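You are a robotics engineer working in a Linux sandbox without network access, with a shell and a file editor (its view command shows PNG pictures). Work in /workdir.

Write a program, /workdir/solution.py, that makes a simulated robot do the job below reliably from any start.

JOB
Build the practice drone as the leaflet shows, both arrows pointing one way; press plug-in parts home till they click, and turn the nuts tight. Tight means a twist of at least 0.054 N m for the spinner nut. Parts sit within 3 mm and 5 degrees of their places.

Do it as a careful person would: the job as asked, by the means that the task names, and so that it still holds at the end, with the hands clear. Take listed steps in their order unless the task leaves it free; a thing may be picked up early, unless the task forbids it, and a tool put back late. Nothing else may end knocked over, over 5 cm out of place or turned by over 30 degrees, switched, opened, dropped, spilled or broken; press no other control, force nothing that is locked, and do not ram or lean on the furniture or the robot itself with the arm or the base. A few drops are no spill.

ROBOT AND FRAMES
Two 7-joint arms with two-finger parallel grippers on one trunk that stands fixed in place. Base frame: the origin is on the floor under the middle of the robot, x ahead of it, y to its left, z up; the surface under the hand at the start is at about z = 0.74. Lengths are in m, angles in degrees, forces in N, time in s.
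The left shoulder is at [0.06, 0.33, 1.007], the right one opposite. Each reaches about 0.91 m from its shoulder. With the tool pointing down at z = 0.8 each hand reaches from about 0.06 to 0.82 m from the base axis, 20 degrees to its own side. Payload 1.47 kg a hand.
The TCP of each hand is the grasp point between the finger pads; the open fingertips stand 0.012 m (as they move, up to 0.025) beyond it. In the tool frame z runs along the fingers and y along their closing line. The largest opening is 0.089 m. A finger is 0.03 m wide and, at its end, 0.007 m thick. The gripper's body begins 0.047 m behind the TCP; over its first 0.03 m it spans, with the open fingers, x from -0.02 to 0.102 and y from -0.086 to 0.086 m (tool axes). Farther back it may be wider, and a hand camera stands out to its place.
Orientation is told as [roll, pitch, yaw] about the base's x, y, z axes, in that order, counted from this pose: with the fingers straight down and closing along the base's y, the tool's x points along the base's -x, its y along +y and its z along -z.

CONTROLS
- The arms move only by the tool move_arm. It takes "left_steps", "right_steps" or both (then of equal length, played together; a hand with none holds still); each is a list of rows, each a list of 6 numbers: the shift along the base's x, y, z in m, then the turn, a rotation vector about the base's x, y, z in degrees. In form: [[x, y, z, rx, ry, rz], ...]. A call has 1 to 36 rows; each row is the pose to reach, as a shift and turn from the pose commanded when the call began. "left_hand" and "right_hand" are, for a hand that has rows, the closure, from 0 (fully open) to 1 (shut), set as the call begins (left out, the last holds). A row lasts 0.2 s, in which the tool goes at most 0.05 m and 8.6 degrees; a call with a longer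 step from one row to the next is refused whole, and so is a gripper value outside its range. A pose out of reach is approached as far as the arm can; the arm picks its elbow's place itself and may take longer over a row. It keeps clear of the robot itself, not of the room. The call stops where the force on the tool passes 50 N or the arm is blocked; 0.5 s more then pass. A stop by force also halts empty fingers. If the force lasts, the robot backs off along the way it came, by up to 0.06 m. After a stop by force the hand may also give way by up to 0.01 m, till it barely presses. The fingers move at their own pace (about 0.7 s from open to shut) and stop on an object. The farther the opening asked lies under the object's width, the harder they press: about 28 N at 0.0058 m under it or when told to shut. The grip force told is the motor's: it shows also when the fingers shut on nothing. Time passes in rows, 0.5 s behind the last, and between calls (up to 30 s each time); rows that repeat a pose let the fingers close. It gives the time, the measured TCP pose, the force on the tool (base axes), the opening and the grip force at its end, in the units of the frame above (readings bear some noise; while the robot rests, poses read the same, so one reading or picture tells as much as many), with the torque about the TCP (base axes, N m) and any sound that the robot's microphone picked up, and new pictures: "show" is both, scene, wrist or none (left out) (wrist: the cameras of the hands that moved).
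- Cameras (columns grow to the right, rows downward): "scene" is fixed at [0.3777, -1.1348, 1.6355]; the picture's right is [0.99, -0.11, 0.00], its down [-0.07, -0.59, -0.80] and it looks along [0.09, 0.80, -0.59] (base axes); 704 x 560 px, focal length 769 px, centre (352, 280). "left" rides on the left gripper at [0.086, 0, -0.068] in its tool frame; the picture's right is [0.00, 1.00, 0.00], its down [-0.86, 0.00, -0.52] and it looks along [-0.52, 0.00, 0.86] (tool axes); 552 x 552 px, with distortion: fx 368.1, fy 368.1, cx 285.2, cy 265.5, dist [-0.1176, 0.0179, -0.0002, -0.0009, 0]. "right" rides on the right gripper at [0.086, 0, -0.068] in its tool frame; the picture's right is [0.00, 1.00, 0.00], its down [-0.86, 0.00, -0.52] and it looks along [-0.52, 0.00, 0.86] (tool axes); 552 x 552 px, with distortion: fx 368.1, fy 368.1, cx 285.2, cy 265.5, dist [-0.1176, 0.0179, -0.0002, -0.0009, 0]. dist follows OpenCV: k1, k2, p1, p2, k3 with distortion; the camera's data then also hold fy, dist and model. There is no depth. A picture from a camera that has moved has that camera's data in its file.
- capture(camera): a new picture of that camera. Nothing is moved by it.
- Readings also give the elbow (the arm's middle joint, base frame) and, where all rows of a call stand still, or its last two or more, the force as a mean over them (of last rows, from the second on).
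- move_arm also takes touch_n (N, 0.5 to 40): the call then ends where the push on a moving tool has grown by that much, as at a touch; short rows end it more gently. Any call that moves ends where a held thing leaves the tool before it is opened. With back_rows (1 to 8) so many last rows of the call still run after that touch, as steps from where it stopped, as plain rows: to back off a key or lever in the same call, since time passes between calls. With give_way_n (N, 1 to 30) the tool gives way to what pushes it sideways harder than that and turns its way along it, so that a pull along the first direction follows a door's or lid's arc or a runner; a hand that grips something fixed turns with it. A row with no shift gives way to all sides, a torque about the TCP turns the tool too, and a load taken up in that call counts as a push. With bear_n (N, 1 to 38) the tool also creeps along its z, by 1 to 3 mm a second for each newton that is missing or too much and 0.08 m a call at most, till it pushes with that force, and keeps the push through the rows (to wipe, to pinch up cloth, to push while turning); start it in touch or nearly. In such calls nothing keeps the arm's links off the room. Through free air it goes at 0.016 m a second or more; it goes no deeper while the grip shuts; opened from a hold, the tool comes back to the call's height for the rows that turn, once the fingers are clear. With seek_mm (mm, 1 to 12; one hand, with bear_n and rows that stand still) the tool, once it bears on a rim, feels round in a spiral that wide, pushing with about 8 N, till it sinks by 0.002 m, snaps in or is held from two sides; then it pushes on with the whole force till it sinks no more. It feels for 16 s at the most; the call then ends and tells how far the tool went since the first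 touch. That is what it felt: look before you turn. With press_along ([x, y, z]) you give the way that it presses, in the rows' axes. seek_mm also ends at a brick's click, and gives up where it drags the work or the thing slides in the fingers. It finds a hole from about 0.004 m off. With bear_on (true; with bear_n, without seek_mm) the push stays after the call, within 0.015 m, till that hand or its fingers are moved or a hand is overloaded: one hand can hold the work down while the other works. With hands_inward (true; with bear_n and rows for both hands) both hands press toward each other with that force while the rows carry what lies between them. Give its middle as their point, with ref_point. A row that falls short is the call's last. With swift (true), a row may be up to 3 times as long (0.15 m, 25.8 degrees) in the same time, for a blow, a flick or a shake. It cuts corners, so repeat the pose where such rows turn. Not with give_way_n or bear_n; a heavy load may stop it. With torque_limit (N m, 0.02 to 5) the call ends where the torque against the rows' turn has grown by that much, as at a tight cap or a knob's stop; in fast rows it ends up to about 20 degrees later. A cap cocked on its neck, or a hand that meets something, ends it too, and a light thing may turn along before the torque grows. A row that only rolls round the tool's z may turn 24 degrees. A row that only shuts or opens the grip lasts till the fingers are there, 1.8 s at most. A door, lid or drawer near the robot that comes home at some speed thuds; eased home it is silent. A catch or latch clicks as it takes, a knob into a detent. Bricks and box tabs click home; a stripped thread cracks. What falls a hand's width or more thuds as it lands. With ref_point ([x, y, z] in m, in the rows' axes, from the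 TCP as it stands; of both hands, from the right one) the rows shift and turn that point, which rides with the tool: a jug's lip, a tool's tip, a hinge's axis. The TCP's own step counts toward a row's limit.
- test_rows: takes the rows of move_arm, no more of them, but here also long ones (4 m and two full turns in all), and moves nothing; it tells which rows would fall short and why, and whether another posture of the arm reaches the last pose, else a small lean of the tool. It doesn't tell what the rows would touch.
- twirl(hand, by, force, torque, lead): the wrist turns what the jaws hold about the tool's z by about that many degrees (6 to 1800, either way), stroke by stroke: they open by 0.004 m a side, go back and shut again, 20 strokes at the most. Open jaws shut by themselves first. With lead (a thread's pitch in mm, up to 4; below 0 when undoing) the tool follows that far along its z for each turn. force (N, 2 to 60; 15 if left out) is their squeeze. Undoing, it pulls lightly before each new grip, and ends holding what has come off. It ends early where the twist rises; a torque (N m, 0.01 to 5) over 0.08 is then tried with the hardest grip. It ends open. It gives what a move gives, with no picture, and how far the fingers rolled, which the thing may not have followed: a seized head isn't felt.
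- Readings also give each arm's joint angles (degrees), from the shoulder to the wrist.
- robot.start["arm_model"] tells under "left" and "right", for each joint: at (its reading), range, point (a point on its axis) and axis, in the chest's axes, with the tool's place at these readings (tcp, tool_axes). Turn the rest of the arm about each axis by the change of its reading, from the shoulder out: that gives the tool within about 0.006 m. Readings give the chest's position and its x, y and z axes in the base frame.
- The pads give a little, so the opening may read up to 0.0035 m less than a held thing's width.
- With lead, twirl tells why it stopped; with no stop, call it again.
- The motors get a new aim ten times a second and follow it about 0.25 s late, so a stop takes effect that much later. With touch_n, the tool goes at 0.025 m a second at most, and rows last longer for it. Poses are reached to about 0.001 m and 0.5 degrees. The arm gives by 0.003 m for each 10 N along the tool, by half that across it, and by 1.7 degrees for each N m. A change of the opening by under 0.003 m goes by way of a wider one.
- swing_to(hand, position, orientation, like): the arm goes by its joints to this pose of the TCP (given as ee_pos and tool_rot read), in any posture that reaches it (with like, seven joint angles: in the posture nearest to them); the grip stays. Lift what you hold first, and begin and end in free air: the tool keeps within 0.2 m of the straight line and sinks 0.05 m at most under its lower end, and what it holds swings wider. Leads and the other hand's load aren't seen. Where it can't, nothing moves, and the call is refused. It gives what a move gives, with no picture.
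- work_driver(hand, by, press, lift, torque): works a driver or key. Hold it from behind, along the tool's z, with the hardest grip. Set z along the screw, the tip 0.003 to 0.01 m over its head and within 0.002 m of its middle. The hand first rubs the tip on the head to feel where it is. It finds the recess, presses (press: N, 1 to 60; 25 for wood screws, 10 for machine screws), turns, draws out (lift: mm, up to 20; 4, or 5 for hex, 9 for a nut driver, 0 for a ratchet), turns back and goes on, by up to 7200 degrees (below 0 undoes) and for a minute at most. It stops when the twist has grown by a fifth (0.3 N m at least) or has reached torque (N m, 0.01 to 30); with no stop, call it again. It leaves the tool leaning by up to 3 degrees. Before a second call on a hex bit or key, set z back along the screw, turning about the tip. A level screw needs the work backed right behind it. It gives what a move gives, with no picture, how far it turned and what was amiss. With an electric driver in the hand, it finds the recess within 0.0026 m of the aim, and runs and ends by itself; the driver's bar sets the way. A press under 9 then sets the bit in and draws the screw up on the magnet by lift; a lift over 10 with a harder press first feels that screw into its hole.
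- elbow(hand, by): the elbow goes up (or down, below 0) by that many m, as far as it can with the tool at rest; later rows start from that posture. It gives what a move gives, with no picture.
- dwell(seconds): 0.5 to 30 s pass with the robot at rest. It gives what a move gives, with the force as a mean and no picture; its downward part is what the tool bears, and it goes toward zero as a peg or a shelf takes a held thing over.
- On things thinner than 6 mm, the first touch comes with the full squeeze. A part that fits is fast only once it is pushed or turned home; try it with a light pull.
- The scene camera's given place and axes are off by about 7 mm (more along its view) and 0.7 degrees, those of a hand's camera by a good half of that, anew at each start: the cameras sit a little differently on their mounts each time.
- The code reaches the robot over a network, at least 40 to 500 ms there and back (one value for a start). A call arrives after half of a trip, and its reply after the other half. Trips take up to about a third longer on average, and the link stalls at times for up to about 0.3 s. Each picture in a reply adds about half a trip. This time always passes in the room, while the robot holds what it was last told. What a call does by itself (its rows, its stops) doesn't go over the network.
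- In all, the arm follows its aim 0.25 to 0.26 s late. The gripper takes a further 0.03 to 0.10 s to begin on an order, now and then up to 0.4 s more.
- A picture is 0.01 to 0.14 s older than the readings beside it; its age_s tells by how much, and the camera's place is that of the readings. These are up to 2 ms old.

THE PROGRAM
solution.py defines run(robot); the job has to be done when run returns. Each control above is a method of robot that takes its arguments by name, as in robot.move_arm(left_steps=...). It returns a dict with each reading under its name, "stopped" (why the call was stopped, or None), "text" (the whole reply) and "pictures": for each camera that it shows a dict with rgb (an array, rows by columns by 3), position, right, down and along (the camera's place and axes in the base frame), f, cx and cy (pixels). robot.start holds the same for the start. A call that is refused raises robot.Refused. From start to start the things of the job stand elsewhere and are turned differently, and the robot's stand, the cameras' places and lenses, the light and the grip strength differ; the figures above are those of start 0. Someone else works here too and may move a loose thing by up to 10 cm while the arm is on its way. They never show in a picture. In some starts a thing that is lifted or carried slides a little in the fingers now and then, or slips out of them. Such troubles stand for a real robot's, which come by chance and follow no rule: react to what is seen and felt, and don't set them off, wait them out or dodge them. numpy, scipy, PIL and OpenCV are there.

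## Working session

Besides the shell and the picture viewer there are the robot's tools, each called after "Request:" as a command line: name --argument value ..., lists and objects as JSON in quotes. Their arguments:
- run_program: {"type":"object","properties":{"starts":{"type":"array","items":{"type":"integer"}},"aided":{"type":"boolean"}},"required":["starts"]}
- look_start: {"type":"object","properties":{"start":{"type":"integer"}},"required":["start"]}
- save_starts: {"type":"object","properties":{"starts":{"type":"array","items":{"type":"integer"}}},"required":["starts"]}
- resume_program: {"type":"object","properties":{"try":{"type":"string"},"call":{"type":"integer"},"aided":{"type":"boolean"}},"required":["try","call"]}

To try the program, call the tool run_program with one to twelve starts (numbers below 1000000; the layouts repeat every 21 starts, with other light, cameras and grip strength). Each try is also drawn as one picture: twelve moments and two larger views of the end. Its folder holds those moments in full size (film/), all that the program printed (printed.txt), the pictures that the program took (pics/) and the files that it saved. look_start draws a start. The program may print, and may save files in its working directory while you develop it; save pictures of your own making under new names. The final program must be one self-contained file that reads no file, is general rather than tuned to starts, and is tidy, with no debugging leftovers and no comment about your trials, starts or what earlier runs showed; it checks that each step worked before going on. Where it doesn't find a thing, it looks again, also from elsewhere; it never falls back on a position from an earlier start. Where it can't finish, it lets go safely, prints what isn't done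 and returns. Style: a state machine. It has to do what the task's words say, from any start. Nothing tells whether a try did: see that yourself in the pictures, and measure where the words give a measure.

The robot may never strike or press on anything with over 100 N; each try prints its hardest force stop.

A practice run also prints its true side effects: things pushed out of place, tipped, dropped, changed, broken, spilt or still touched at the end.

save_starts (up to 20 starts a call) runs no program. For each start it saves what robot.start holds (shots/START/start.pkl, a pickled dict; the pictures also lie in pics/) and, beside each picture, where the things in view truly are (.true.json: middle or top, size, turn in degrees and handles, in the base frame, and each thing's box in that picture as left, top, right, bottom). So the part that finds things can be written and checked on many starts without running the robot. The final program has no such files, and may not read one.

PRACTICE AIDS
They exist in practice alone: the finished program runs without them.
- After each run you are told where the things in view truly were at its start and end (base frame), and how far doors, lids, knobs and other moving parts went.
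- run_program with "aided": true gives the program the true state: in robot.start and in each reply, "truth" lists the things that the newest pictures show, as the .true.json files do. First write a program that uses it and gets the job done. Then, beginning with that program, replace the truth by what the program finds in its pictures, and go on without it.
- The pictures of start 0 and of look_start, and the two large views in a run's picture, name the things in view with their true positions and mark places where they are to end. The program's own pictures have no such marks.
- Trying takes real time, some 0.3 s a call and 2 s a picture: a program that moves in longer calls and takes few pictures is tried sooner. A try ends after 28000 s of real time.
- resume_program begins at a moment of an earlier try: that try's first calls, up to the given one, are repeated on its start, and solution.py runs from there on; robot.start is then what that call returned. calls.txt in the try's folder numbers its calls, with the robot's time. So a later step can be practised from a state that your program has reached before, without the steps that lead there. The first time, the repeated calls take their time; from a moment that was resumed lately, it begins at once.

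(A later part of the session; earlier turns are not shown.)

```bash
cd /workdir && ls && wc -l src/*.py dev/* && cat src/00_head.py src/10_solids.py src/15_parts.py
```

```text
__pycache__
dev
pics
runs
shots
solution.py
src
start0
tmp
   100 src/00_head.py
    94 src/10_solids.py
   112 src/15_parts.py
   207 src/20_vision.py
   208 src/25_find.py
   115 src/30_space.py
   209 src/40_arm.py
   186 src/50_plan.py
   450 src/60_job.py
   175 dev/base0.py
     6 dev/build.sh
    28 dev/c1.py
    29 dev/c2.py
    20 dev/dry.py
    13 dev/e1.py
    30 dev/e10.py
    31 dev/e2.py
    20 dev/e3.py
    12 dev/e4.py
    34 dev/e5.py
    27 dev/e6.py
    18 dev/e7.py
    20 dev/e8.py
    22 dev/e9.py
    11 dev/f1.py
    18 dev/f2.py
    62 dev/lib.py
    13 dev/mont.py
     5 dev/q.py
    34 dev/s1.py
    33 dev/shapes.py
     8 dev/t1.py
    22 dev/t2.py
    16 dev/t3.py
    77 dev/trace.py
    45 dev/v0.py
     4 dev/v1.py
     7 dev/v2.py
    15 dev/v3.py
    16 dev/v4.py
    12 dev/v5.py
    20 dev/v6.py
  2584 total
"""Builds the practice drone with two arms, guided by the hand cameras.

The job is a state machine (class Job). It surveys the table, calibrates both hand
cameras on the drone's frame and brings the frame into reach if need be. Each part
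then goes through find, plan, grasp, carry, insert (or screw) and check, in the
leaflet's order. A part that lies, is too far off or has shifted in the fingers is
stood on a free spot first.

Poses are 4x4 matrices in the base frame; lengths are in metres, angles in degrees.
"""
import functools
import itertools
import re
from collections import namedtuple

import cv2
import numpy as np
from scipy import ndimage
from scipy.optimize import least_squares
from scipy.spatial import ConvexHull
from scipy.spatial.transform import Rotation

MM = 0.001
TABLE = 0.74
HANDS = ("left", "right")
X, Y, Z = np.eye(3)


# ---------------------------------------------------------------- geometry

def shift(offset):
    pose = np.eye(4)
    pose[:3, 3] = offset
    return pose


def turn(vector):
    pose = np.eye(4)
    pose[:3, :3] = cv2.Rodrigues(np.radians(np.asarray(vector, float)))[0]
    return pose


def inverse(pose):
    back = np.eye(4)
    back[:3, :3] = pose[:3, :3].T
    back[:3, 3] = -pose[:3, :3].T @ pose[:3, 3]
    return back


def apply(pose, points):
    return np.asarray(points) @ pose[:3, :3].T + pose[:3, 3]


def place(pose):
    return pose[:3, 3].copy()


def moved_to(pose, position):
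    return shift(position - place(pose)) @ pose


def raised(pose, height):
    return shift(Z * height) @ pose


def nudged(pose, step):
    """The pose shifted by step[:3] and turned about its own origin by step[3:]."""
    return moved_to(turn(step[3:]) @ pose, place(pose) + step[:3])


def step_between(start, end):
    spin = Rotation.from_matrix(end[:3, :3] @ start[:3, :3].T).as_rotvec(degrees=True)
    return np.r_[place(end) - place(start), spin]


def length(vector):
    return np.linalg.norm(vector, axis=-1)


def unit(vector):
    return vector / np.maximum(length(vector), 1e-12)[..., None]


def bearing(vector):
    return np.degrees(np.arctan2(vector[1], vector[0]))


def wrap(angle, period=360):
    return (angle + period / 2) % period - period / 2


def angle_between(a, b):
    return np.degrees(np.arccos(np.clip(unit(a) @ unit(b), -1, 1)))


def tool_pose(position, heading, lean=0):
    """Fingers down, camera side toward heading; lean swings the fingers that way."""
    return shift(position) @ turn(Z * heading) @ turn(-Y * lean) @ turn(X * 180)


# ---------------------------------------------------------------- solids

class Solid:
    """A convex piece of one colour, from its corners in millimetres."""

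    def __init__(self, colour, corners):
        hull = ConvexHull(np.array(corners, float))
        planes = np.unique(hull.equations.round(5), axis=0)
        self.colour = colour
        self.points = hull.points[hull.vertices] * MM
        self.normals, self.offsets = planes[:, :3], planes[:, 3] * MM
        self.middle = self.points.mean(axis=0)
        self.radius = length(self.points - self.middle).max()

    def crossing(self, starts, ends):
        """The shares of each line at which it enters and leaves the solid."""
        height = starts @ self.normals.T + self.offsets
        rate = (ends - starts) @ self.normals.T + 1e-12
        share = -height / rate
        return np.where(rate < 0, share, -np.inf).max(axis=1), np.where(rate > 0, share, np.inf).min(axis=1)

    def hides(self, eye, points, beyond=-0.3 * MM):
        rays = points - eye
        near = length(np.cross(unit(rays), self.middle - eye)) < self.radius
        if near.any():
            enter, leave = self.crossing(eye, points[near])
            near[near] = (enter < leave) & (leave > 0) & (enter < 1 + beyond / length(rays[near]))
        return near


def lathe(colour, profile, at=(0, 0), sides=24):
    """A solid of revolution from (radius, z) pairs."""
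    angles = np.arange(sides) * 2 * np.pi / sides
    return Solid(colour, [(at[0] + radius * np.cos(a), at[1] + radius * np.sin(a), z)
                          for radius, z in profile for a in angles])


def block(colour, levels, at=(0, 0)):
    """A box from (half x, half y, z) levels."""
    return Solid(colour, [(at[0] + i * x, at[1] + j * y, z) for x, y, z in levels for i in (-1, 1) for j in (-1, 1)])


def slab(colour, half_outline, low, high):
    """A prism whose outline is mirrored in x."""
    return Solid(colour, [(i * x, y, z) for x, y in half_outline for i in (-1, 1) for z in (low, high)])


def spun(solid, angle):
    return Solid(solid.colour, apply(turn(Z * angle), solid.points) / MM)


def corners(solids):
    return np.concatenate([solid.points for solid in solids])


OPEN = 0.0888


def fingertip(opening):
    """How far the fingertips stand beyond the TCP; the fingers swing on 55 mm links."""
    return np.sqrt(0.055 ** 2 - (0.0355 - (OPEN - opening) / 2) ** 2) - 0.030


@functools.lru_cache(maxsize=None)
def fingers(millimetres, margin=0):
    """Both fingers and their links at that opening, in the tool frame."""
    inner, tip = millimetres / 2, fingertip(millimetres * MM) / MM
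    sections = [[(15, inner, inner + 7, tip), (15, inner, inner + 8, tip - 18)],
                [(15, inner, inner + 14, tip - 18), (15, inner, inner + 18, tip - 38)],
                [(18, inner + 2, inner + 19, tip - 38), (18, inner + 2, inner + 42, tip - 58)],
                [(18, inner + 2, inner + 42, tip - 50), (18, 12, 48, -80)]]
    return [Solid("gripper", [(i * (x + margin), side * y, z + margin) for x, near, far, z in section
                              for y in (near - margin, far + margin) for i in (-1, 1)])
            for section in sections for side in (-1, 1)]


HAND = [block("gripper", [(30, 50, -60), (30, 50, -78)], (10, 0)),
        block("gripper", [(42, 60, -78), (42, 60, -130)]),
        block("gripper", [(13, 30, -80), (13, 30, -125)], (-54, 0)),
        block("gripper", [(22, 26, -47), (30, 26, -105)], (82, 0)),
        lathe("gripper", [(55, -130), (55, -330)], sides=8)]


@functools.lru_cache(maxsize=None)
def gripper_points(millimetres):
    """Points all over the two fingertips, and over the rest of the gripper."""
    def scatter(solids, count):
        lines = [np.linspace(a, b, count) for solid in solids for a, b in itertools.combinations(solid.points, 2)]
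        return np.unique(np.concatenate(lines).round(4), axis=0)

    solids = fingers(millimetres)
    return scatter(solids[:2], 7), np.r_[scatter(solids[2:] + HAND[-1:], 3), scatter(HAND[:-1], 7)]


# ---------------------------------------------------------------- the kit
# Sizes are in millimetres. Every part stands on z = 0; the frame's nose points along +y.

class Kind:
    """A sort of part: its looks, how it can come to rest and where it is gripped.

    period: the turn about its axis after which it is the same (0 if it is round).
    widths: its width across y and, if it may be gripped so too, across x.
    band: the heights between which the pads may hold it.
    """

    def __init__(self, name, solids, period, widths, band, tumbles):
        self.name, self.solids, self.period = name, solids, period
        self.colour = solids[0].colour
        self.widths, self.band = np.array(widths) * MM, np.array(band) * MM
        self.points = corners(solids)
        self.middle = Z * (solids[0].points[:, 2].min() + solids[0].points[:, 2].max()) / 2
        self.radius = length(self.points - self.middle).max()
        self.area = ConvexHull(self.points[:, :2]).volume
        self.rests = [self.set_on(turn(tumble), 0) for tumble in [(0, 0, 0), *tumbles]]

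    def bottom(self, pose):
        return apply(pose, self.points)[:, 2].min()

    def set_on(self, pose, level):
        return raised(pose, level - self.bottom(pose))


class Part:
    """A part, and where it is thought to be."""

    def __init__(self, kind, pose):
        self.kind, self.solids, self.pose = kind, kind.solids, pose

    @property
    def middle(self):
        return apply(self.pose, self.kind.middle)


def arrow(colour, tail, neck, tip, shaft, head, z):
    return [slab(colour, [(0, tip), (head, neck)], z, z + 0.2), slab(colour, [(shaft, tail), (shaft, neck)], z, z + 0.2)]


def motor(colour):
    solids = [lathe(colour, [(14, 8), (14, 28), (12.3, 29.5)]),
              lathe("metal", [(9.5, 0), (9.5, 8)], sides=6),
              lathe("metal", [(2.4, 29), (2.4, 45.4), (1.5, 46.4)], sides=12)]
    solids += [spun(lathe("black", [(1.5, 29.5), (1.5, 29.7)], (9.6, 0), 10), 60 * k) for k in range(6)]
    return Kind(f"{colour} motor", solids, 60, [28], (11, 28), [(90, 0, 0)])


def propeller(colour, pitch):
    chords = [(8, 2.6), (20, 6.1), (32, 8.6), (45, 9.1), (60, 8.1), (75, 5.8), (85, 1.8)]
    blade = Solid(colour, [(x, i * y, 4.6 + i * y * pitch + z) for x, y in chords for i in (-1, 1) for z in (-0.4, 0.4)])
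    solids = [lathe(colour, [(7.9, 0), (7.9, 8.9)]), blade, spun(blade, 180),
              lathe("metal", [(3, 8.9), (3, 9.1)], sides=12)]
    return Kind(f"{colour} propeller", solids, 180, [16], (1.5, 9), [])


ARM_ANGLES = {"red": 45, "green": -45, "blue": -135, "yellow": 135}
SOCKETS = {colour: apply(turn(Z * angle), Y * 150) for colour, angle in ARM_ANGLES.items()}


def frame_solids():
    solids = [slab("black", [(3.3, 108.3), (28.4, 85), (28.4, -59.5), (19.5, -93), (14, -99.6)], 25.2, 30),
              block("grey", [(20.8, 25.8, 30), (20.8, 25.8, 36.2)], (0, 47)),
              block("grey", [(20.9, 39.5, 30), (20.9, 39.5, 39)], (0, -30)),
              lathe("grey", [(8.8, 30), (8.8, 41.9)], (0, -86)),
              *arrow("orange", 81.3, 90.7, 102.9, 3.5, 10.2, 30)]
    for colour, angle in ARM_ANGLES.items():
        solids += [lathe(colour, [(13.7, 24.2), (17.75, 30), (17.75, 38)], SOCKETS[colour], 6),
                   spun(slab("black", [(8.2, 30), (8.2, 138)], 25.8, 29.1), angle),
                   spun(slab(colour, [(8.8, 90.65), (8.8, 95.2)], 25.1, 32.1), angle),
                   lathe("black", [(8, 0), (8, 24.2)], SOCKETS[colour], 12)]
    return solids


SIDES = [(90, 0, 0), (0, 90, 0), (180, 0, 0)]
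FRAME = Kind("frame", frame_solids(), 360, [57], (20, 30), [])
CONTROLLER = Kind("flight controller",
                  [block("purple", [(17.75, 17.75, 6.2), (17.75, 17.75, 16.4), (17, 17, 17)]),
                   block("black", [(9, 3.5, 0), (9, 3.5, 6.2)]), *arrow("white", -13.7, -1.8, 13.6, 3.7, 11, 17)],
                  360, [36, 36], (8, 16.4), [*SIDES, (-90, 0, 0), (0, -90, 0), (23, 0, 0), (-23, 0, 0)])
CANOPY = Kind("canopy",
              [block("white", [(24.1, 29.1, 0), (24.1, 29.1, 20.3), (18.6, 23.6, 25.3)]),
               *[block("black", [(12.9, 0.75, 25.3), (12.9, 0.75, 25.5)], (0, 6 * k)) for k in range(-2, 3)]],
              180, [58, 48], (7, 20.3), SIDES)
BATTERY = Kind("battery",
               [block("teal", [(15.8, 34, 0), (17.25, 35.55, 1.6), (17.25, 35.55, 22.7), (15.8, 34, 24)]),
                block("white", [(10, 23, 24), (10, 23, 24.2)])],
               180, [71, 34.5], (11, 22.7), SIDES)
MAST = Kind("antenna mast",
            [lathe("black", [(19, 49), (19, 57.5), (15.3, 60.9)]), lathe("black", [(6.4, 10.9), (6.4, 49)], sides=12),
             lathe("metal", [(3.9, 0), (3.9, 10.9)], sides=12), lathe("grey", [(11, 60.9), (11, 61.2)])],
            0, [38], (46, 57.5), [(72, 0, 0), (62, 0, 0), (180, 0, 0)])
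NUT = Kind("spinner nut",
           [lathe("metal", [(7.9, 0), (7.9, 11.4), (7.5, 14), (5.7, 18), (3.1, 21), (0.8, 22.7)])],
           0, [16], (2, 11.4), [(90, 0, 0)])
MOTORS = {colour: motor(colour) for colour in ARM_ANGLES}
BLACK_PROPELLER, ORANGE_PROPELLER = propeller("black", -0.28), propeller("orange", 0.28)
PROPELLERS = {"red": BLACK_PROPELLER, "blue": BLACK_PROPELLER, "green": ORANGE_PROPELLER, "yellow": ORANGE_PROPELLER}

Step = namedtuple("Step", "kind seat arm")  # seat: the part's place on the frame; arm: that arm's colour
LEAFLET = [Step(CONTROLLER, shift(np.array([0, 47, 31]) * MM), None),
           Step(CANOPY, shift(np.array([0, 47, 30]) * MM), None),
           Step(BATTERY, shift(np.array([0, -30, 30]) * MM), None),
           *[Step(MOTORS[c], shift((SOCKETS[c] + Z * 31) * MM), c) for c in MOTORS],
           Step(MAST, shift(np.array([0, -86, 31]) * MM), None),
           *[Step(PROPELLERS[c], shift((SOCKETS[c] + Z * 60.5) * MM), c) for c in PROPELLERS],
           *[Step(NUT, shift((SOCKETS[c] + Z * 69.5) * MM), c) for c in MOTORS]]
```

```bash
cd /workdir && cat src/20_vision.py src/25_find.py
```

```text
# ---------------------------------------------------------------- pictures

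MOUNT = shift([0.0865, 0, -0.068]) @ turn(Z * 90) @ turn(X * -31.15)
TABLE_RGB = np.array([78, 106, 126])
HUES = {  # hue, its tolerance, least saturation
    "red": (0, 10, 0.42), "orange": (21, 10, 0.5), "yellow": (48, 13, 0.45), "green": (135, 28, 0.3),
    "teal": (181, 11, 0.45), "blue": (224, 11, 0.5), "purple": (268, 22, 0.3),
}

Seen = namedtuple("Seen", "solids pose")
Edges = namedtuple("Edges", "view points normals pixels found")
Fit = namedtuple("Fit", "pose score count")


def table_pixels(rgb):
    rgb = rgb[::4, ::4].reshape(-1, 3) + 1.0
    blue, green = np.log(rgb[:, 2] / rgb[:, 0]), np.log(rgb[:, 1] / rgb[:, 0])
    return rgb[(blue > 0.25) & (blue < 0.95) & (green > 0.45 * blue) & (green < 0.85 * blue) & (rgb[:, 2] > 50)]


class Lens:
    """What is learnt about one hand camera: its error of mounting and its colour cast."""

    def __init__(self):
        self.error = np.zeros(7)  # shift in mm, turn in degrees, zoom in per cent
        self.gain = np.ones(3)

    def balance(self, views):
        """Sets the gain so that the blue table has the same colour in every camera."""
        self.gain = TABLE_RGB / np.median(np.concatenate([table_pixels(view.rgb[:330]) for view in views]), axis=0)


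class View:
    """A picture from a hand camera, with the tool's pose at that moment."""

    def __init__(self, picture, lens, opening):
        self.rgb, self.lens, self.opening = picture["rgb"], lens, opening
        self.focal = np.array([picture["f"], picture.get("fy", picture["f"])])
        self.centre = np.array([picture["cx"], picture["cy"]])
        self.distortion = np.array(picture.get("dist", np.zeros(5)), float)
        self.given = shift(picture["position"])
        self.given[:3, :3] = Rotation.from_matrix(np.c_[picture["right"], picture["down"], picture["along"]]).as_matrix()
        self.tool = self.given @ inverse(MOUNT)
        self.masks = {}

    @property
    def camera(self):
        return self.given @ shift(self.lens.error[:3] * MM) @ turn(self.lens.error[3:6])

    @property
    def gripper(self):
        return Seen(fingers(round(self.opening / MM), 0.7), self.tool)

    def project(self, points):
        local = apply(inverse(self.camera), points)
        depth = np.maximum(local[..., 2], 1e-3)
        a, b = local[..., 0] / depth, local[..., 1] / depth
        k1, k2, p1, p2 = self.distortion[:4]
        r = a * a + b * b
        bent = 1 + k1 * r + k2 * r * r
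        flat = np.stack([a * bent + 2 * p1 * a * b + p2 * (r + 2 * a * a),
                         b * bent + p1 * (r + 2 * b * b) + 2 * p2 * a * b], axis=-1)
        return flat * self.focal * (1 + self.lens.error[6] / 100) + self.centre

    def rays(self, pixels):
        flat = (np.reshape(pixels, (-1, 1, 2)) - self.centre) / (self.focal * (1 + self.lens.error[6] / 100))
        flat = cv2.undistortPoints(flat, np.eye(3), self.distortion)[:, 0]
        return unit(np.c_[flat, np.ones(len(flat))]) @ self.camera[:3, :3].T

    def on_level(self, pixels, z):
        rays, eye = self.rays(pixels), place(self.camera)
        return eye + rays * ((z - eye[2]) / np.minimum(rays[:, 2:], -1e-3))

    def holds(self, pixels, border=4):
        return ((pixels > border) & (pixels < np.array(self.rgb.shape[1::-1]) - 1 - border)).all(axis=-1)

    def image(self):
        """The picture, smoothed and brought to the usual colours and brightness."""
        rgb = self.rgb * self.lens.gain
        table = table_pixels(rgb)
        if len(table) > 1000:
            rgb *= np.clip(TABLE_RGB[2] / np.percentile(table[:, 2], 60), 0.7, 1.5)
        return cv2.GaussianBlur(rgb.astype(np.float32), (0, 0), 0.7)

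    @property
    def clear(self):
        """1 where the picture is not covered by the gripper itself."""
        clear = np.ones(self.rgb.shape[:2], np.uint8)
        for solid in fingers(round(self.opening / MM), 2):
            pixels = np.clip(self.project(apply(self.tool, solid.points)), -3000, 3000)
            cv2.fillConvexPoly(clear, cv2.convexHull(pixels.astype(np.int32)), 0)
        clear[-45:] = 0
        return clear

    def mask(self, colour):
        if not self.masks:
            hue, saturation, value = cv2.split(cv2.cvtColor(self.image / 255, cv2.COLOR_RGB2HSV))
            masks = {name: (abs(wrap(hue - middle)) < spread) & (saturation > least) & (value > 0.14)
                     for name, (middle, spread, least) in HUES.items()}
            masks["table"] = (abs(hue - 205) < 13) & (saturation > 0.24) & (saturation < 0.54) & (value > 0.24)
            masks["black"] = (value < 0.17) | ((value < 0.42) & (saturation < 0.24))
            masks["grey"] = (value > 0.22) & (saturation < 0.24)
            masks["white"] = (value > 0.48) & (saturation < 0.22)
            masks["metal"] = saturation < 0.28
            self.masks = {name: mask.astype(np.uint8) for name, mask in masks.items()}
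        return self.masks[colour]


def sample(image, pixels):
    flat = np.reshape(pixels, (-1, 2)).astype(np.float32)
    rows = np.resize(flat, (len(flat) // 1024 + 1, 1024, 2))
    values = cv2.remap(image, rows, None, cv2.INTER_LINEAR, borderMode=cv2.BORDER_REPLICATE)
    return values.reshape((-1,) + image.shape[2:])[:len(flat)].reshape(np.shape(pixels)[:-1] + image.shape[2:])


def hidden(view, points, things):
    covered = np.zeros(len(points), bool)
    for thing in things:
        back = inverse(thing.pose)
        eye, local = apply(back, place(view.camera)), apply(back, points)
        for solid in thing.solids:
            covered |= solid.hides(eye, local)
    return covered


def outline(view, solids, pose, others, spacing=4):
    """Visible points on the outlines of the solids, with their normals in the picture and colours."""
    points, normals, colours = [], [], []
    for solid in solids:
        pixels = np.clip(view.project(apply(pose, solid.points)), -900, 1400)
        ring = cv2.convexHull(pixels.astype(np.float32), returnPoints=False)[:, 0]
        ends = np.roll(ring, -1)
        sides = length(pixels[ends] - pixels[ring]) + 1e-6
        count = max(8, int(sides.sum() / spacing))
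        run = np.interp((np.arange(count) + 0.5) / count * sides.sum(), np.r_[0, np.cumsum(sides)], np.arange(len(ring) + 1))
        first, second = ring[run.astype(int)], ends[run.astype(int)]
        points.append(solid.points[first] + (solid.points[second] - solid.points[first]) * (run % 1)[:, None])
        normals.append(unit(pixels[second] - pixels[first])[:, ::-1] * [1, -1])
        colours += [solid.colour] * count
    points, normals, colours = np.concatenate(points), np.concatenate(normals), np.array(colours)
    pixels = view.project(apply(pose, points))
    keep = view.holds(pixels)
    keep[keep] = ~hidden(view, apply(pose, points[keep]), [Seen(solids, pose), view.gripper, *others])
    if keep.any():
        eye = apply(inverse(pose), place(view.camera))
        past = eye + view.rays(pixels[keep] + 1.5 * normals[keep]) @ pose[:3, :3]
        alike = np.zeros(len(past), bool)
        for solid in solids:
            alike |= solid.hides(eye, past) & (colours[keep] == solid.colour)
        keep[keep] = ~alike
    return points[keep], normals[keep], colours[keep]


def match_edges(view, solids, pose, reach, others=()):
    """Looks along each normal, up to reach pixels, for the edge where that colour ends."""
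    points, normals, colours = outline(view, solids, pose, others)
    steps = np.arange(-reach - 4, reach + 5)
    start = view.project(apply(pose, points))
    lines = start[:, None] + normals[:, None] * steps[:, None]
    profile = sample(view.image, lines)
    slope = length(profile[:, 4:-2] - profile[:, 2:-4])
    inside = np.zeros(lines.shape[:2])
    for colour in set(colours):
        inside[colours == colour] = sample(view.mask(colour), lines[colours == colour])
    before, after = (inside[:, 1:-7] + inside[:, 2:-6]) / 2, (inside[:, 6:-2] + inside[:, 7:-1]) / 2
    left, middle, right = slope[:, :-2], slope[:, 1:-1], slope[:, 2:]
    merit = np.sqrt(middle) * (0.25 + before * (1.5 - after)) * np.exp(-0.7 * (steps[4:-4] / reach) ** 2)
    merit *= (middle >= left) & (middle > right) & (middle > 7)
    best = np.arange(len(points)), merit.argmax(axis=1)
    bend = np.minimum(left[best] - 2 * middle[best] + right[best], -1e-3)
    offset = steps[4:-4][best[1]] + np.clip((left[best] - right[best]) / (2 * bend), -0.5, 0.5)
    return Edges(view, points, normals, start + normals * offset[:, None], merit[best] > 0)


def misses(edges, pose):
    """How many pixels each found edge lies off the outline at this pose."""
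    away = edges.view.project(apply(pose, edges.points)) - edges.pixels
    return (away * edges.normals).sum(axis=1)[edges.found]


ON_TABLE = np.diag([20 * MM, 20 * MM, 0, 0, 0, 30])[[0, 1, 5]]
UPRIGHT = np.diag([20 * MM, 20 * MM, 8 * MM, 0, 0, 30])[[0, 1, 2, 5]]
ANY_WAY = np.diag([20 * MM, 20 * MM, 8 * MM, 10, 10, 30])


def fit(views, solids, pose, freedom=ON_TABLE, others=(), reaches=(10, 5, 3, 2)):
    """Moves the solids till their outlines lie on the pictures' edges.

    Each row of freedom is a step that they may take, at about its expected size.
    The score is the share of the visible outline that ends on an edge.
    """
    amounts = np.zeros(len(freedom))
    for reach in reaches:
        matches = [match_edges(view, solids, nudged(pose, amounts @ freedom), reach, others) for view in views]

        def errors(trial):
            moved = nudged(pose, trial @ freedom)
            return np.concatenate([misses(edges, moved) for edges in matches] + [trial])

        amounts = least_squares(errors, amounts, loss="cauchy", f_scale=reach / 4, max_nfev=8).x
    pose = nudged(pose, amounts @ freedom)
    count = sum(len(edges.points) for edges in matches)
    hits = sum((abs(misses(edges, pose)) < 1.1).sum() for edges in matches)
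    return Fit(pose, hits / max(count, 1), count)


# ---------------------------------------------------------------- finding things

SUPPORTS = (0, 8 * MM, 16 * MM)  # the table, a holder, the propeller rack


def disc(radius):
    return cv2.getStructuringElement(cv2.MORPH_ELLIPSE, (2 * int(max(1, radius)) + 1,) * 2)


def silhouettes(view, things):
    mask = np.zeros(view.rgb.shape[:2], np.uint8)
    for thing in things:
        for solid in thing.solids:
            pixels = np.clip(view.project(apply(thing.pose, solid.points)), -3000, 3000)
            cv2.fillConvexPoly(mask, cv2.convexHull(pixels.astype(np.int32)), 1)
    return mask


def evidence(view, colour, known):
    """1 where the picture has that colour, -1 where it has not, 0 where something known is in the way."""
    scale = view.focal[0] / (place(view.camera)[2] - TABLE)
    mask, value = view.mask(colour), view.image.max(axis=2)
    red, green, blue = cv2.split(cv2.GaussianBlur(np.log(view.image + 1), (0, 0), 1))
    if colour == "metal":  # a small patch, bluer than a holder or less blue than the table
        tint, window = blue - red, np.ones((int(26 * MM * scale) | 1,) * 2, np.uint8)
        mask = (cv2.morphologyEx(tint, cv2.MORPH_TOPHAT, window) > 0.035) & (tint < 0.2)
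        mask |= (cv2.morphologyEx(np.minimum(tint, 0.5), cv2.MORPH_BLACKHAT, window) > 0.1) & (tint < 0.38)
        mask &= (value > 45) & (tint > -0.03) & (abs(green - red - 0.6 * tint) < 0.05)
    elif colour == "white":  # a small patch, or with dark stripes close by, unlike a holder
        mask = cv2.morphologyEx(mask, cv2.MORPH_CLOSE, disc(2.5 * MM * scale))
        stripes = mask * np.float32(cv2.morphologyEx(value, cv2.MORPH_BLACKHAT, disc(2.5 * MM * scale)) > 30)
        plain = np.uint8(cv2.blur(stripes, (int(18 * MM * scale),) * 2) < 0.2)
        _, labels, boxes, _ = cv2.connectedComponentsWithStats(mask)
        small = boxes[:, 2:4].max(axis=1) < 0.11 * scale
        mask &= small[labels] | (cv2.distanceTransform(plain, cv2.DIST_L2, 3) < 24 * MM * scale)
    elif colour == "black":
        mask = (mask > 0) & (value < 90)
    mask = cv2.morphologyEx(mask.astype(np.uint8), cv2.MORPH_OPEN, disc(1.5 * MM * scale))
    return (2 * mask.astype(np.float32) - 1) * (view.clear > cv2.dilate(silhouettes(view, known), disc(2)))


def level_grid(centre, half, cell):
    xs, ys = (np.arange(-n, n + 1) * cell for n in np.ceil(np.ones(2) * half / cell))
    return centre + np.stack(np.meshgrid(xs, ys, [0]), axis=-1)[:, :, 0]


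def levelled(view, image, grid):
    """The image as it falls on the grid; 0 outside the picture."""
    pixels = view.project(grid)
    return (sample(image, pixels).T * view.holds(pixels).T).T


def stencil(kind, attitude, sight, cell):
    """The part seen from sight, cast on the level of its middle: positive on its colour, negative around."""
    pose = attitude @ shift(-kind.middle)
    eye = apply(inverse(pose), sight)
    size = 2 * int(np.ceil((kind.radius + 12 * MM) / cell)) + 1
    drawing, fine = np.zeros((4 * size,) * 2, np.uint8), cell / 4
    for solid in kind.solids:
        if solid.colour == kind.colour or not kind.solids[0].hides(eye, solid.middle[None])[0]:
            points = apply(pose, solid.points)
            cast = sight[:2] + (points - sight)[:, :2] * sight[2] / (sight[2] - points[:, 2:])
            cv2.fillConvexPoly(drawing, cv2.convexHull(np.int32(cast / fine + 2 * size)), 1 + (solid.colour != kind.colour))
    inside = drawing == 1
    around = cv2.distanceTransform(np.uint8(~inside), cv2.DIST_L2, 3) < 6 * MM / fine
    around &= ~inside if kind.colour in HUES else drawing == 0
    weights = inside / max(inside.sum(), 1) - around / max(around.sum(), 1)
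    return 8 * cv2.resize(np.float32(weights), (size, size), interpolation=cv2.INTER_AREA)


def likeness(kind, attitude, layers, cell):
    """For each cell, how well the part so turned explains the layers: (line of sight, levelled evidence)."""
    hits, seen = 0, 0.1
    for sight, image in layers:
        weights = stencil(kind, attitude, sight, cell)
        hits = hits + cv2.filter2D(image, -1, weights, borderType=cv2.BORDER_CONSTANT)
        seen = seen + cv2.filter2D(np.float32(image != 0), -1, abs(weights), borderType=cv2.BORDER_CONSTANT)
    return hits / np.maximum(seen, 0.7 * len(layers))


def attitudes(kind, rest):
    period = kind.period if tilt(rest) < 1 else 360
    count = max(6, int(np.radians(period) * kind.radius / (9 * MM))) if period else 1
    return [turn(Z * yaw) @ moved_to(rest, 0) for yaw in np.arange(count) * period / count]


def showing(views, point, known=()):
    """The views that show the point, the nearest first."""
    def shows(view):
        pixel = view.project(point)
        return view.holds(pixel, 10) and view.clear[int(pixel[1]), int(pixel[0])] and not hidden(view, point[None], known)[0]

    return sorted(filter(shows, views), key=lambda view: length(place(view.camera) - point))


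def tilt(pose):
    return angle_between(pose[:3, 2], Z)


def likely_spots(kind, proofs, centre, half):
    """Where on the table the kind may be, the likeliest spot first."""
    cell, merits, grids = 3 * MM, [], []
    for rest, support in itertools.product(kind.rests[:2], SUPPORTS[1:2] if len(kind.rests) > 1 else SUPPORTS[::2]):
        grid = level_grid(np.r_[centre[:2], TABLE + support + apply(rest, kind.middle)[2]], half, cell)
        images = np.array([levelled(view, proof, grid) for view, proof in proofs.items()])
        layer = 10 * Z, images.sum(axis=0) / (abs(images).sum(axis=0) + 0.3)
        merits.append(np.max([likeness(kind, attitude, [layer], cell) for attitude in attitudes(kind, rest)], axis=0))
        grids.append(grid)
    merits, grids = np.ravel(merits), np.reshape(grids, (-1, 3))
    while merits.max() > 0.25:
        spot = grids[merits.argmax()]
        merits[length((grids - spot)[:, :2]) < min(1.5 * kind.radius, 30 * MM)] = 0
        yield spot


def examine(kind, proofs, spot, known):
    """The way of resting near that spot that best explains the pictures, if any does."""
    views = showing(proofs, spot, known)[:4]
    cell = np.clip(kind.radius / 14, 1.2 * MM, 3 * MM)
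    guesses = []
    ring = np.array([apply(turn(Z * angle), X * 15 * MM) for angle in range(0, 360, 15)]) + np.r_[spot[:2], TABLE]
    bare = kind is NUT and any(sample(view.mask("table"), view.project(ring)).mean() > 0.75 for view in views)
    for rest, support in itertools.product(kind.rests if views else [], SUPPORTS[:1] if bare else SUPPORTS):
        middle = np.r_[spot[:2], TABLE + support + apply(rest, kind.middle)[2]]
        grid = level_grid(middle, kind.radius + 25 * MM, cell)
        layers = [(place(view.camera) - middle, levelled(view, proofs[view], grid)) for view in views]
        for attitude in attitudes(kind, rest):
            merit = likeness(kind, attitude, layers, cell) * (length(grid - middle) < 18 * MM)
            pose = shift(grid[np.unravel_index(merit.argmax(), merit.shape)]) @ attitude @ shift(-kind.middle)
            guesses.append((merit.max() - support - 0.1 * (tilt(rest) > 1), pose))
    guesses = sorted((guess for guess in guesses if guess[0] > 0.4), key=lambda guess: -guess[0])
    trials = []
    for merit, pose in guesses[:3] + [guess for guess in guesses[3:] if tilt(guess[1]) < 1][:2]:
        reach = round(0.17 * min(kind.radius, 0.035) * views[0].focal[0] / length(place(views[0].camera) - spot))
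        found = fit(views, kind.solids, pose, ON_TABLE, known, (max(reach, 2), max(reach // 2, 2), 2))
        if length(place(found.pose) - place(pose)) < 3 * MM + 0.2 * kind.radius:
            trials.append((merit, found))
    if not trials:
        return None
    merit, found = max(trials, key=lambda trial: trial[0] + trial[1].score)
    if len(views) > 1 and kind is not NUT:
        leaning = fit(views, kind.solids, found.pose, ANY_WAY, known, (8, 5, 3, 2))
        found = leaning if leaning.score > found.score + 0.1 else found
    return found._replace(score=(merit + found.score) / 2)


def find(kind, views, known, centre, half, count=1):
    """Up to so many parts of that kind in an area of the table, the most convincing first."""
    proofs = {view: evidence(view, kind.colour, known) for view in views}
    fits = []
    for spot in itertools.islice(likely_spots(kind, proofs, centre, half), count + 6):
        found = examine(kind, proofs, spot, known)
        if found and found.score > 0.5 and all(length(place(found.pose) - place(other.pose)) > 0.015 for other in fits):
            fits.append(found)
        if sum(other.score > 0.75 for other in fits) >= count:
            break
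    return sorted(fits, key=lambda found: -found.score)


def find_frame(views):
    """The frame's rough pose: where sockets of all four colours lie in their square."""
    cell = 3 * MM
    xs, ys = np.arange(0.2, 1.1, cell), np.arange(-0.8, 0.8, cell)
    grid = np.stack(np.meshgrid(xs, ys, [TABLE + 34 * MM]), axis=-1)[:, :, 0]
    seen, shares = np.zeros(grid.shape[:2], np.float32), dict.fromkeys(SOCKETS, 0)
    for view in views:
        pixels = view.project(grid)
        visible = view.holds(pixels) & (sample(view.clear, pixels) > 0)
        seen += visible
        for colour in SOCKETS:
            shares[colour] = shares[colour] + visible * sample(view.mask(colour), pixels)
    for colour in SOCKETS:
        share = shares[colour] / (seen + 0.5)
        shares[colour] = np.maximum(cv2.GaussianBlur(share, (0, 0), 3) - cv2.GaussianBlur(share, (0, 0), 12), 0) ** 0.5
    best, pose = 1.9, None
    for yaw in range(0, 360, 2):
        votes = sum(np.roll(shares[colour], -np.round(apply(turn(Z * yaw), at)[1::-1] * MM / cell).astype(int), (0, 1))
                    for colour, at in SOCKETS.items())
        if votes.max() > best:
            row, column = np.unravel_index(votes.argmax(), votes.shape)
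            best, pose = votes.max(), shift([xs[column], ys[row], TABLE]) @ turn(Z * yaw)
    return pose


def calibrate(views, frame):
    """Fits the cameras' errors of mounting and the frame's pose to the same pictures."""
    lenses = list(dict.fromkeys(view.lens for view in views))
    spread = np.r_[1, 1, 1, np.tile([5, 5, 5, 0.5, 0.5, 0.5, 0.3], len(lenses))]

    def settle(values):
        for lens, error in zip(lenses, values[3:].reshape(-1, 7)):
            lens.error = error
        return nudged(frame, values[:3] @ ON_TABLE)

    values = np.concatenate([np.zeros(3)] + [lens.error for lens in lenses])
    views = [view for view in views if view.holds(view.project(place(frame)), -60)]
    for reach in (30, 18, 10, 5, 3, 2):
        solids = FRAME.solids if reach < 15 else [solid for solid in FRAME.solids if solid.colour in HUES]
        matches = [match_edges(view, solids, settle(values), reach) for view in views]

        def errors(trial):
            pose = settle(trial)
            return np.concatenate([misses(edges, pose) for edges in matches] + [trial / spread])

        values = least_squares(errors, values, loss="cauchy", f_scale=reach / 4, x_scale=spread, max_nfev=10).x
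    return fit(views, FRAME.solids, settle(values), reaches=(2,))
```

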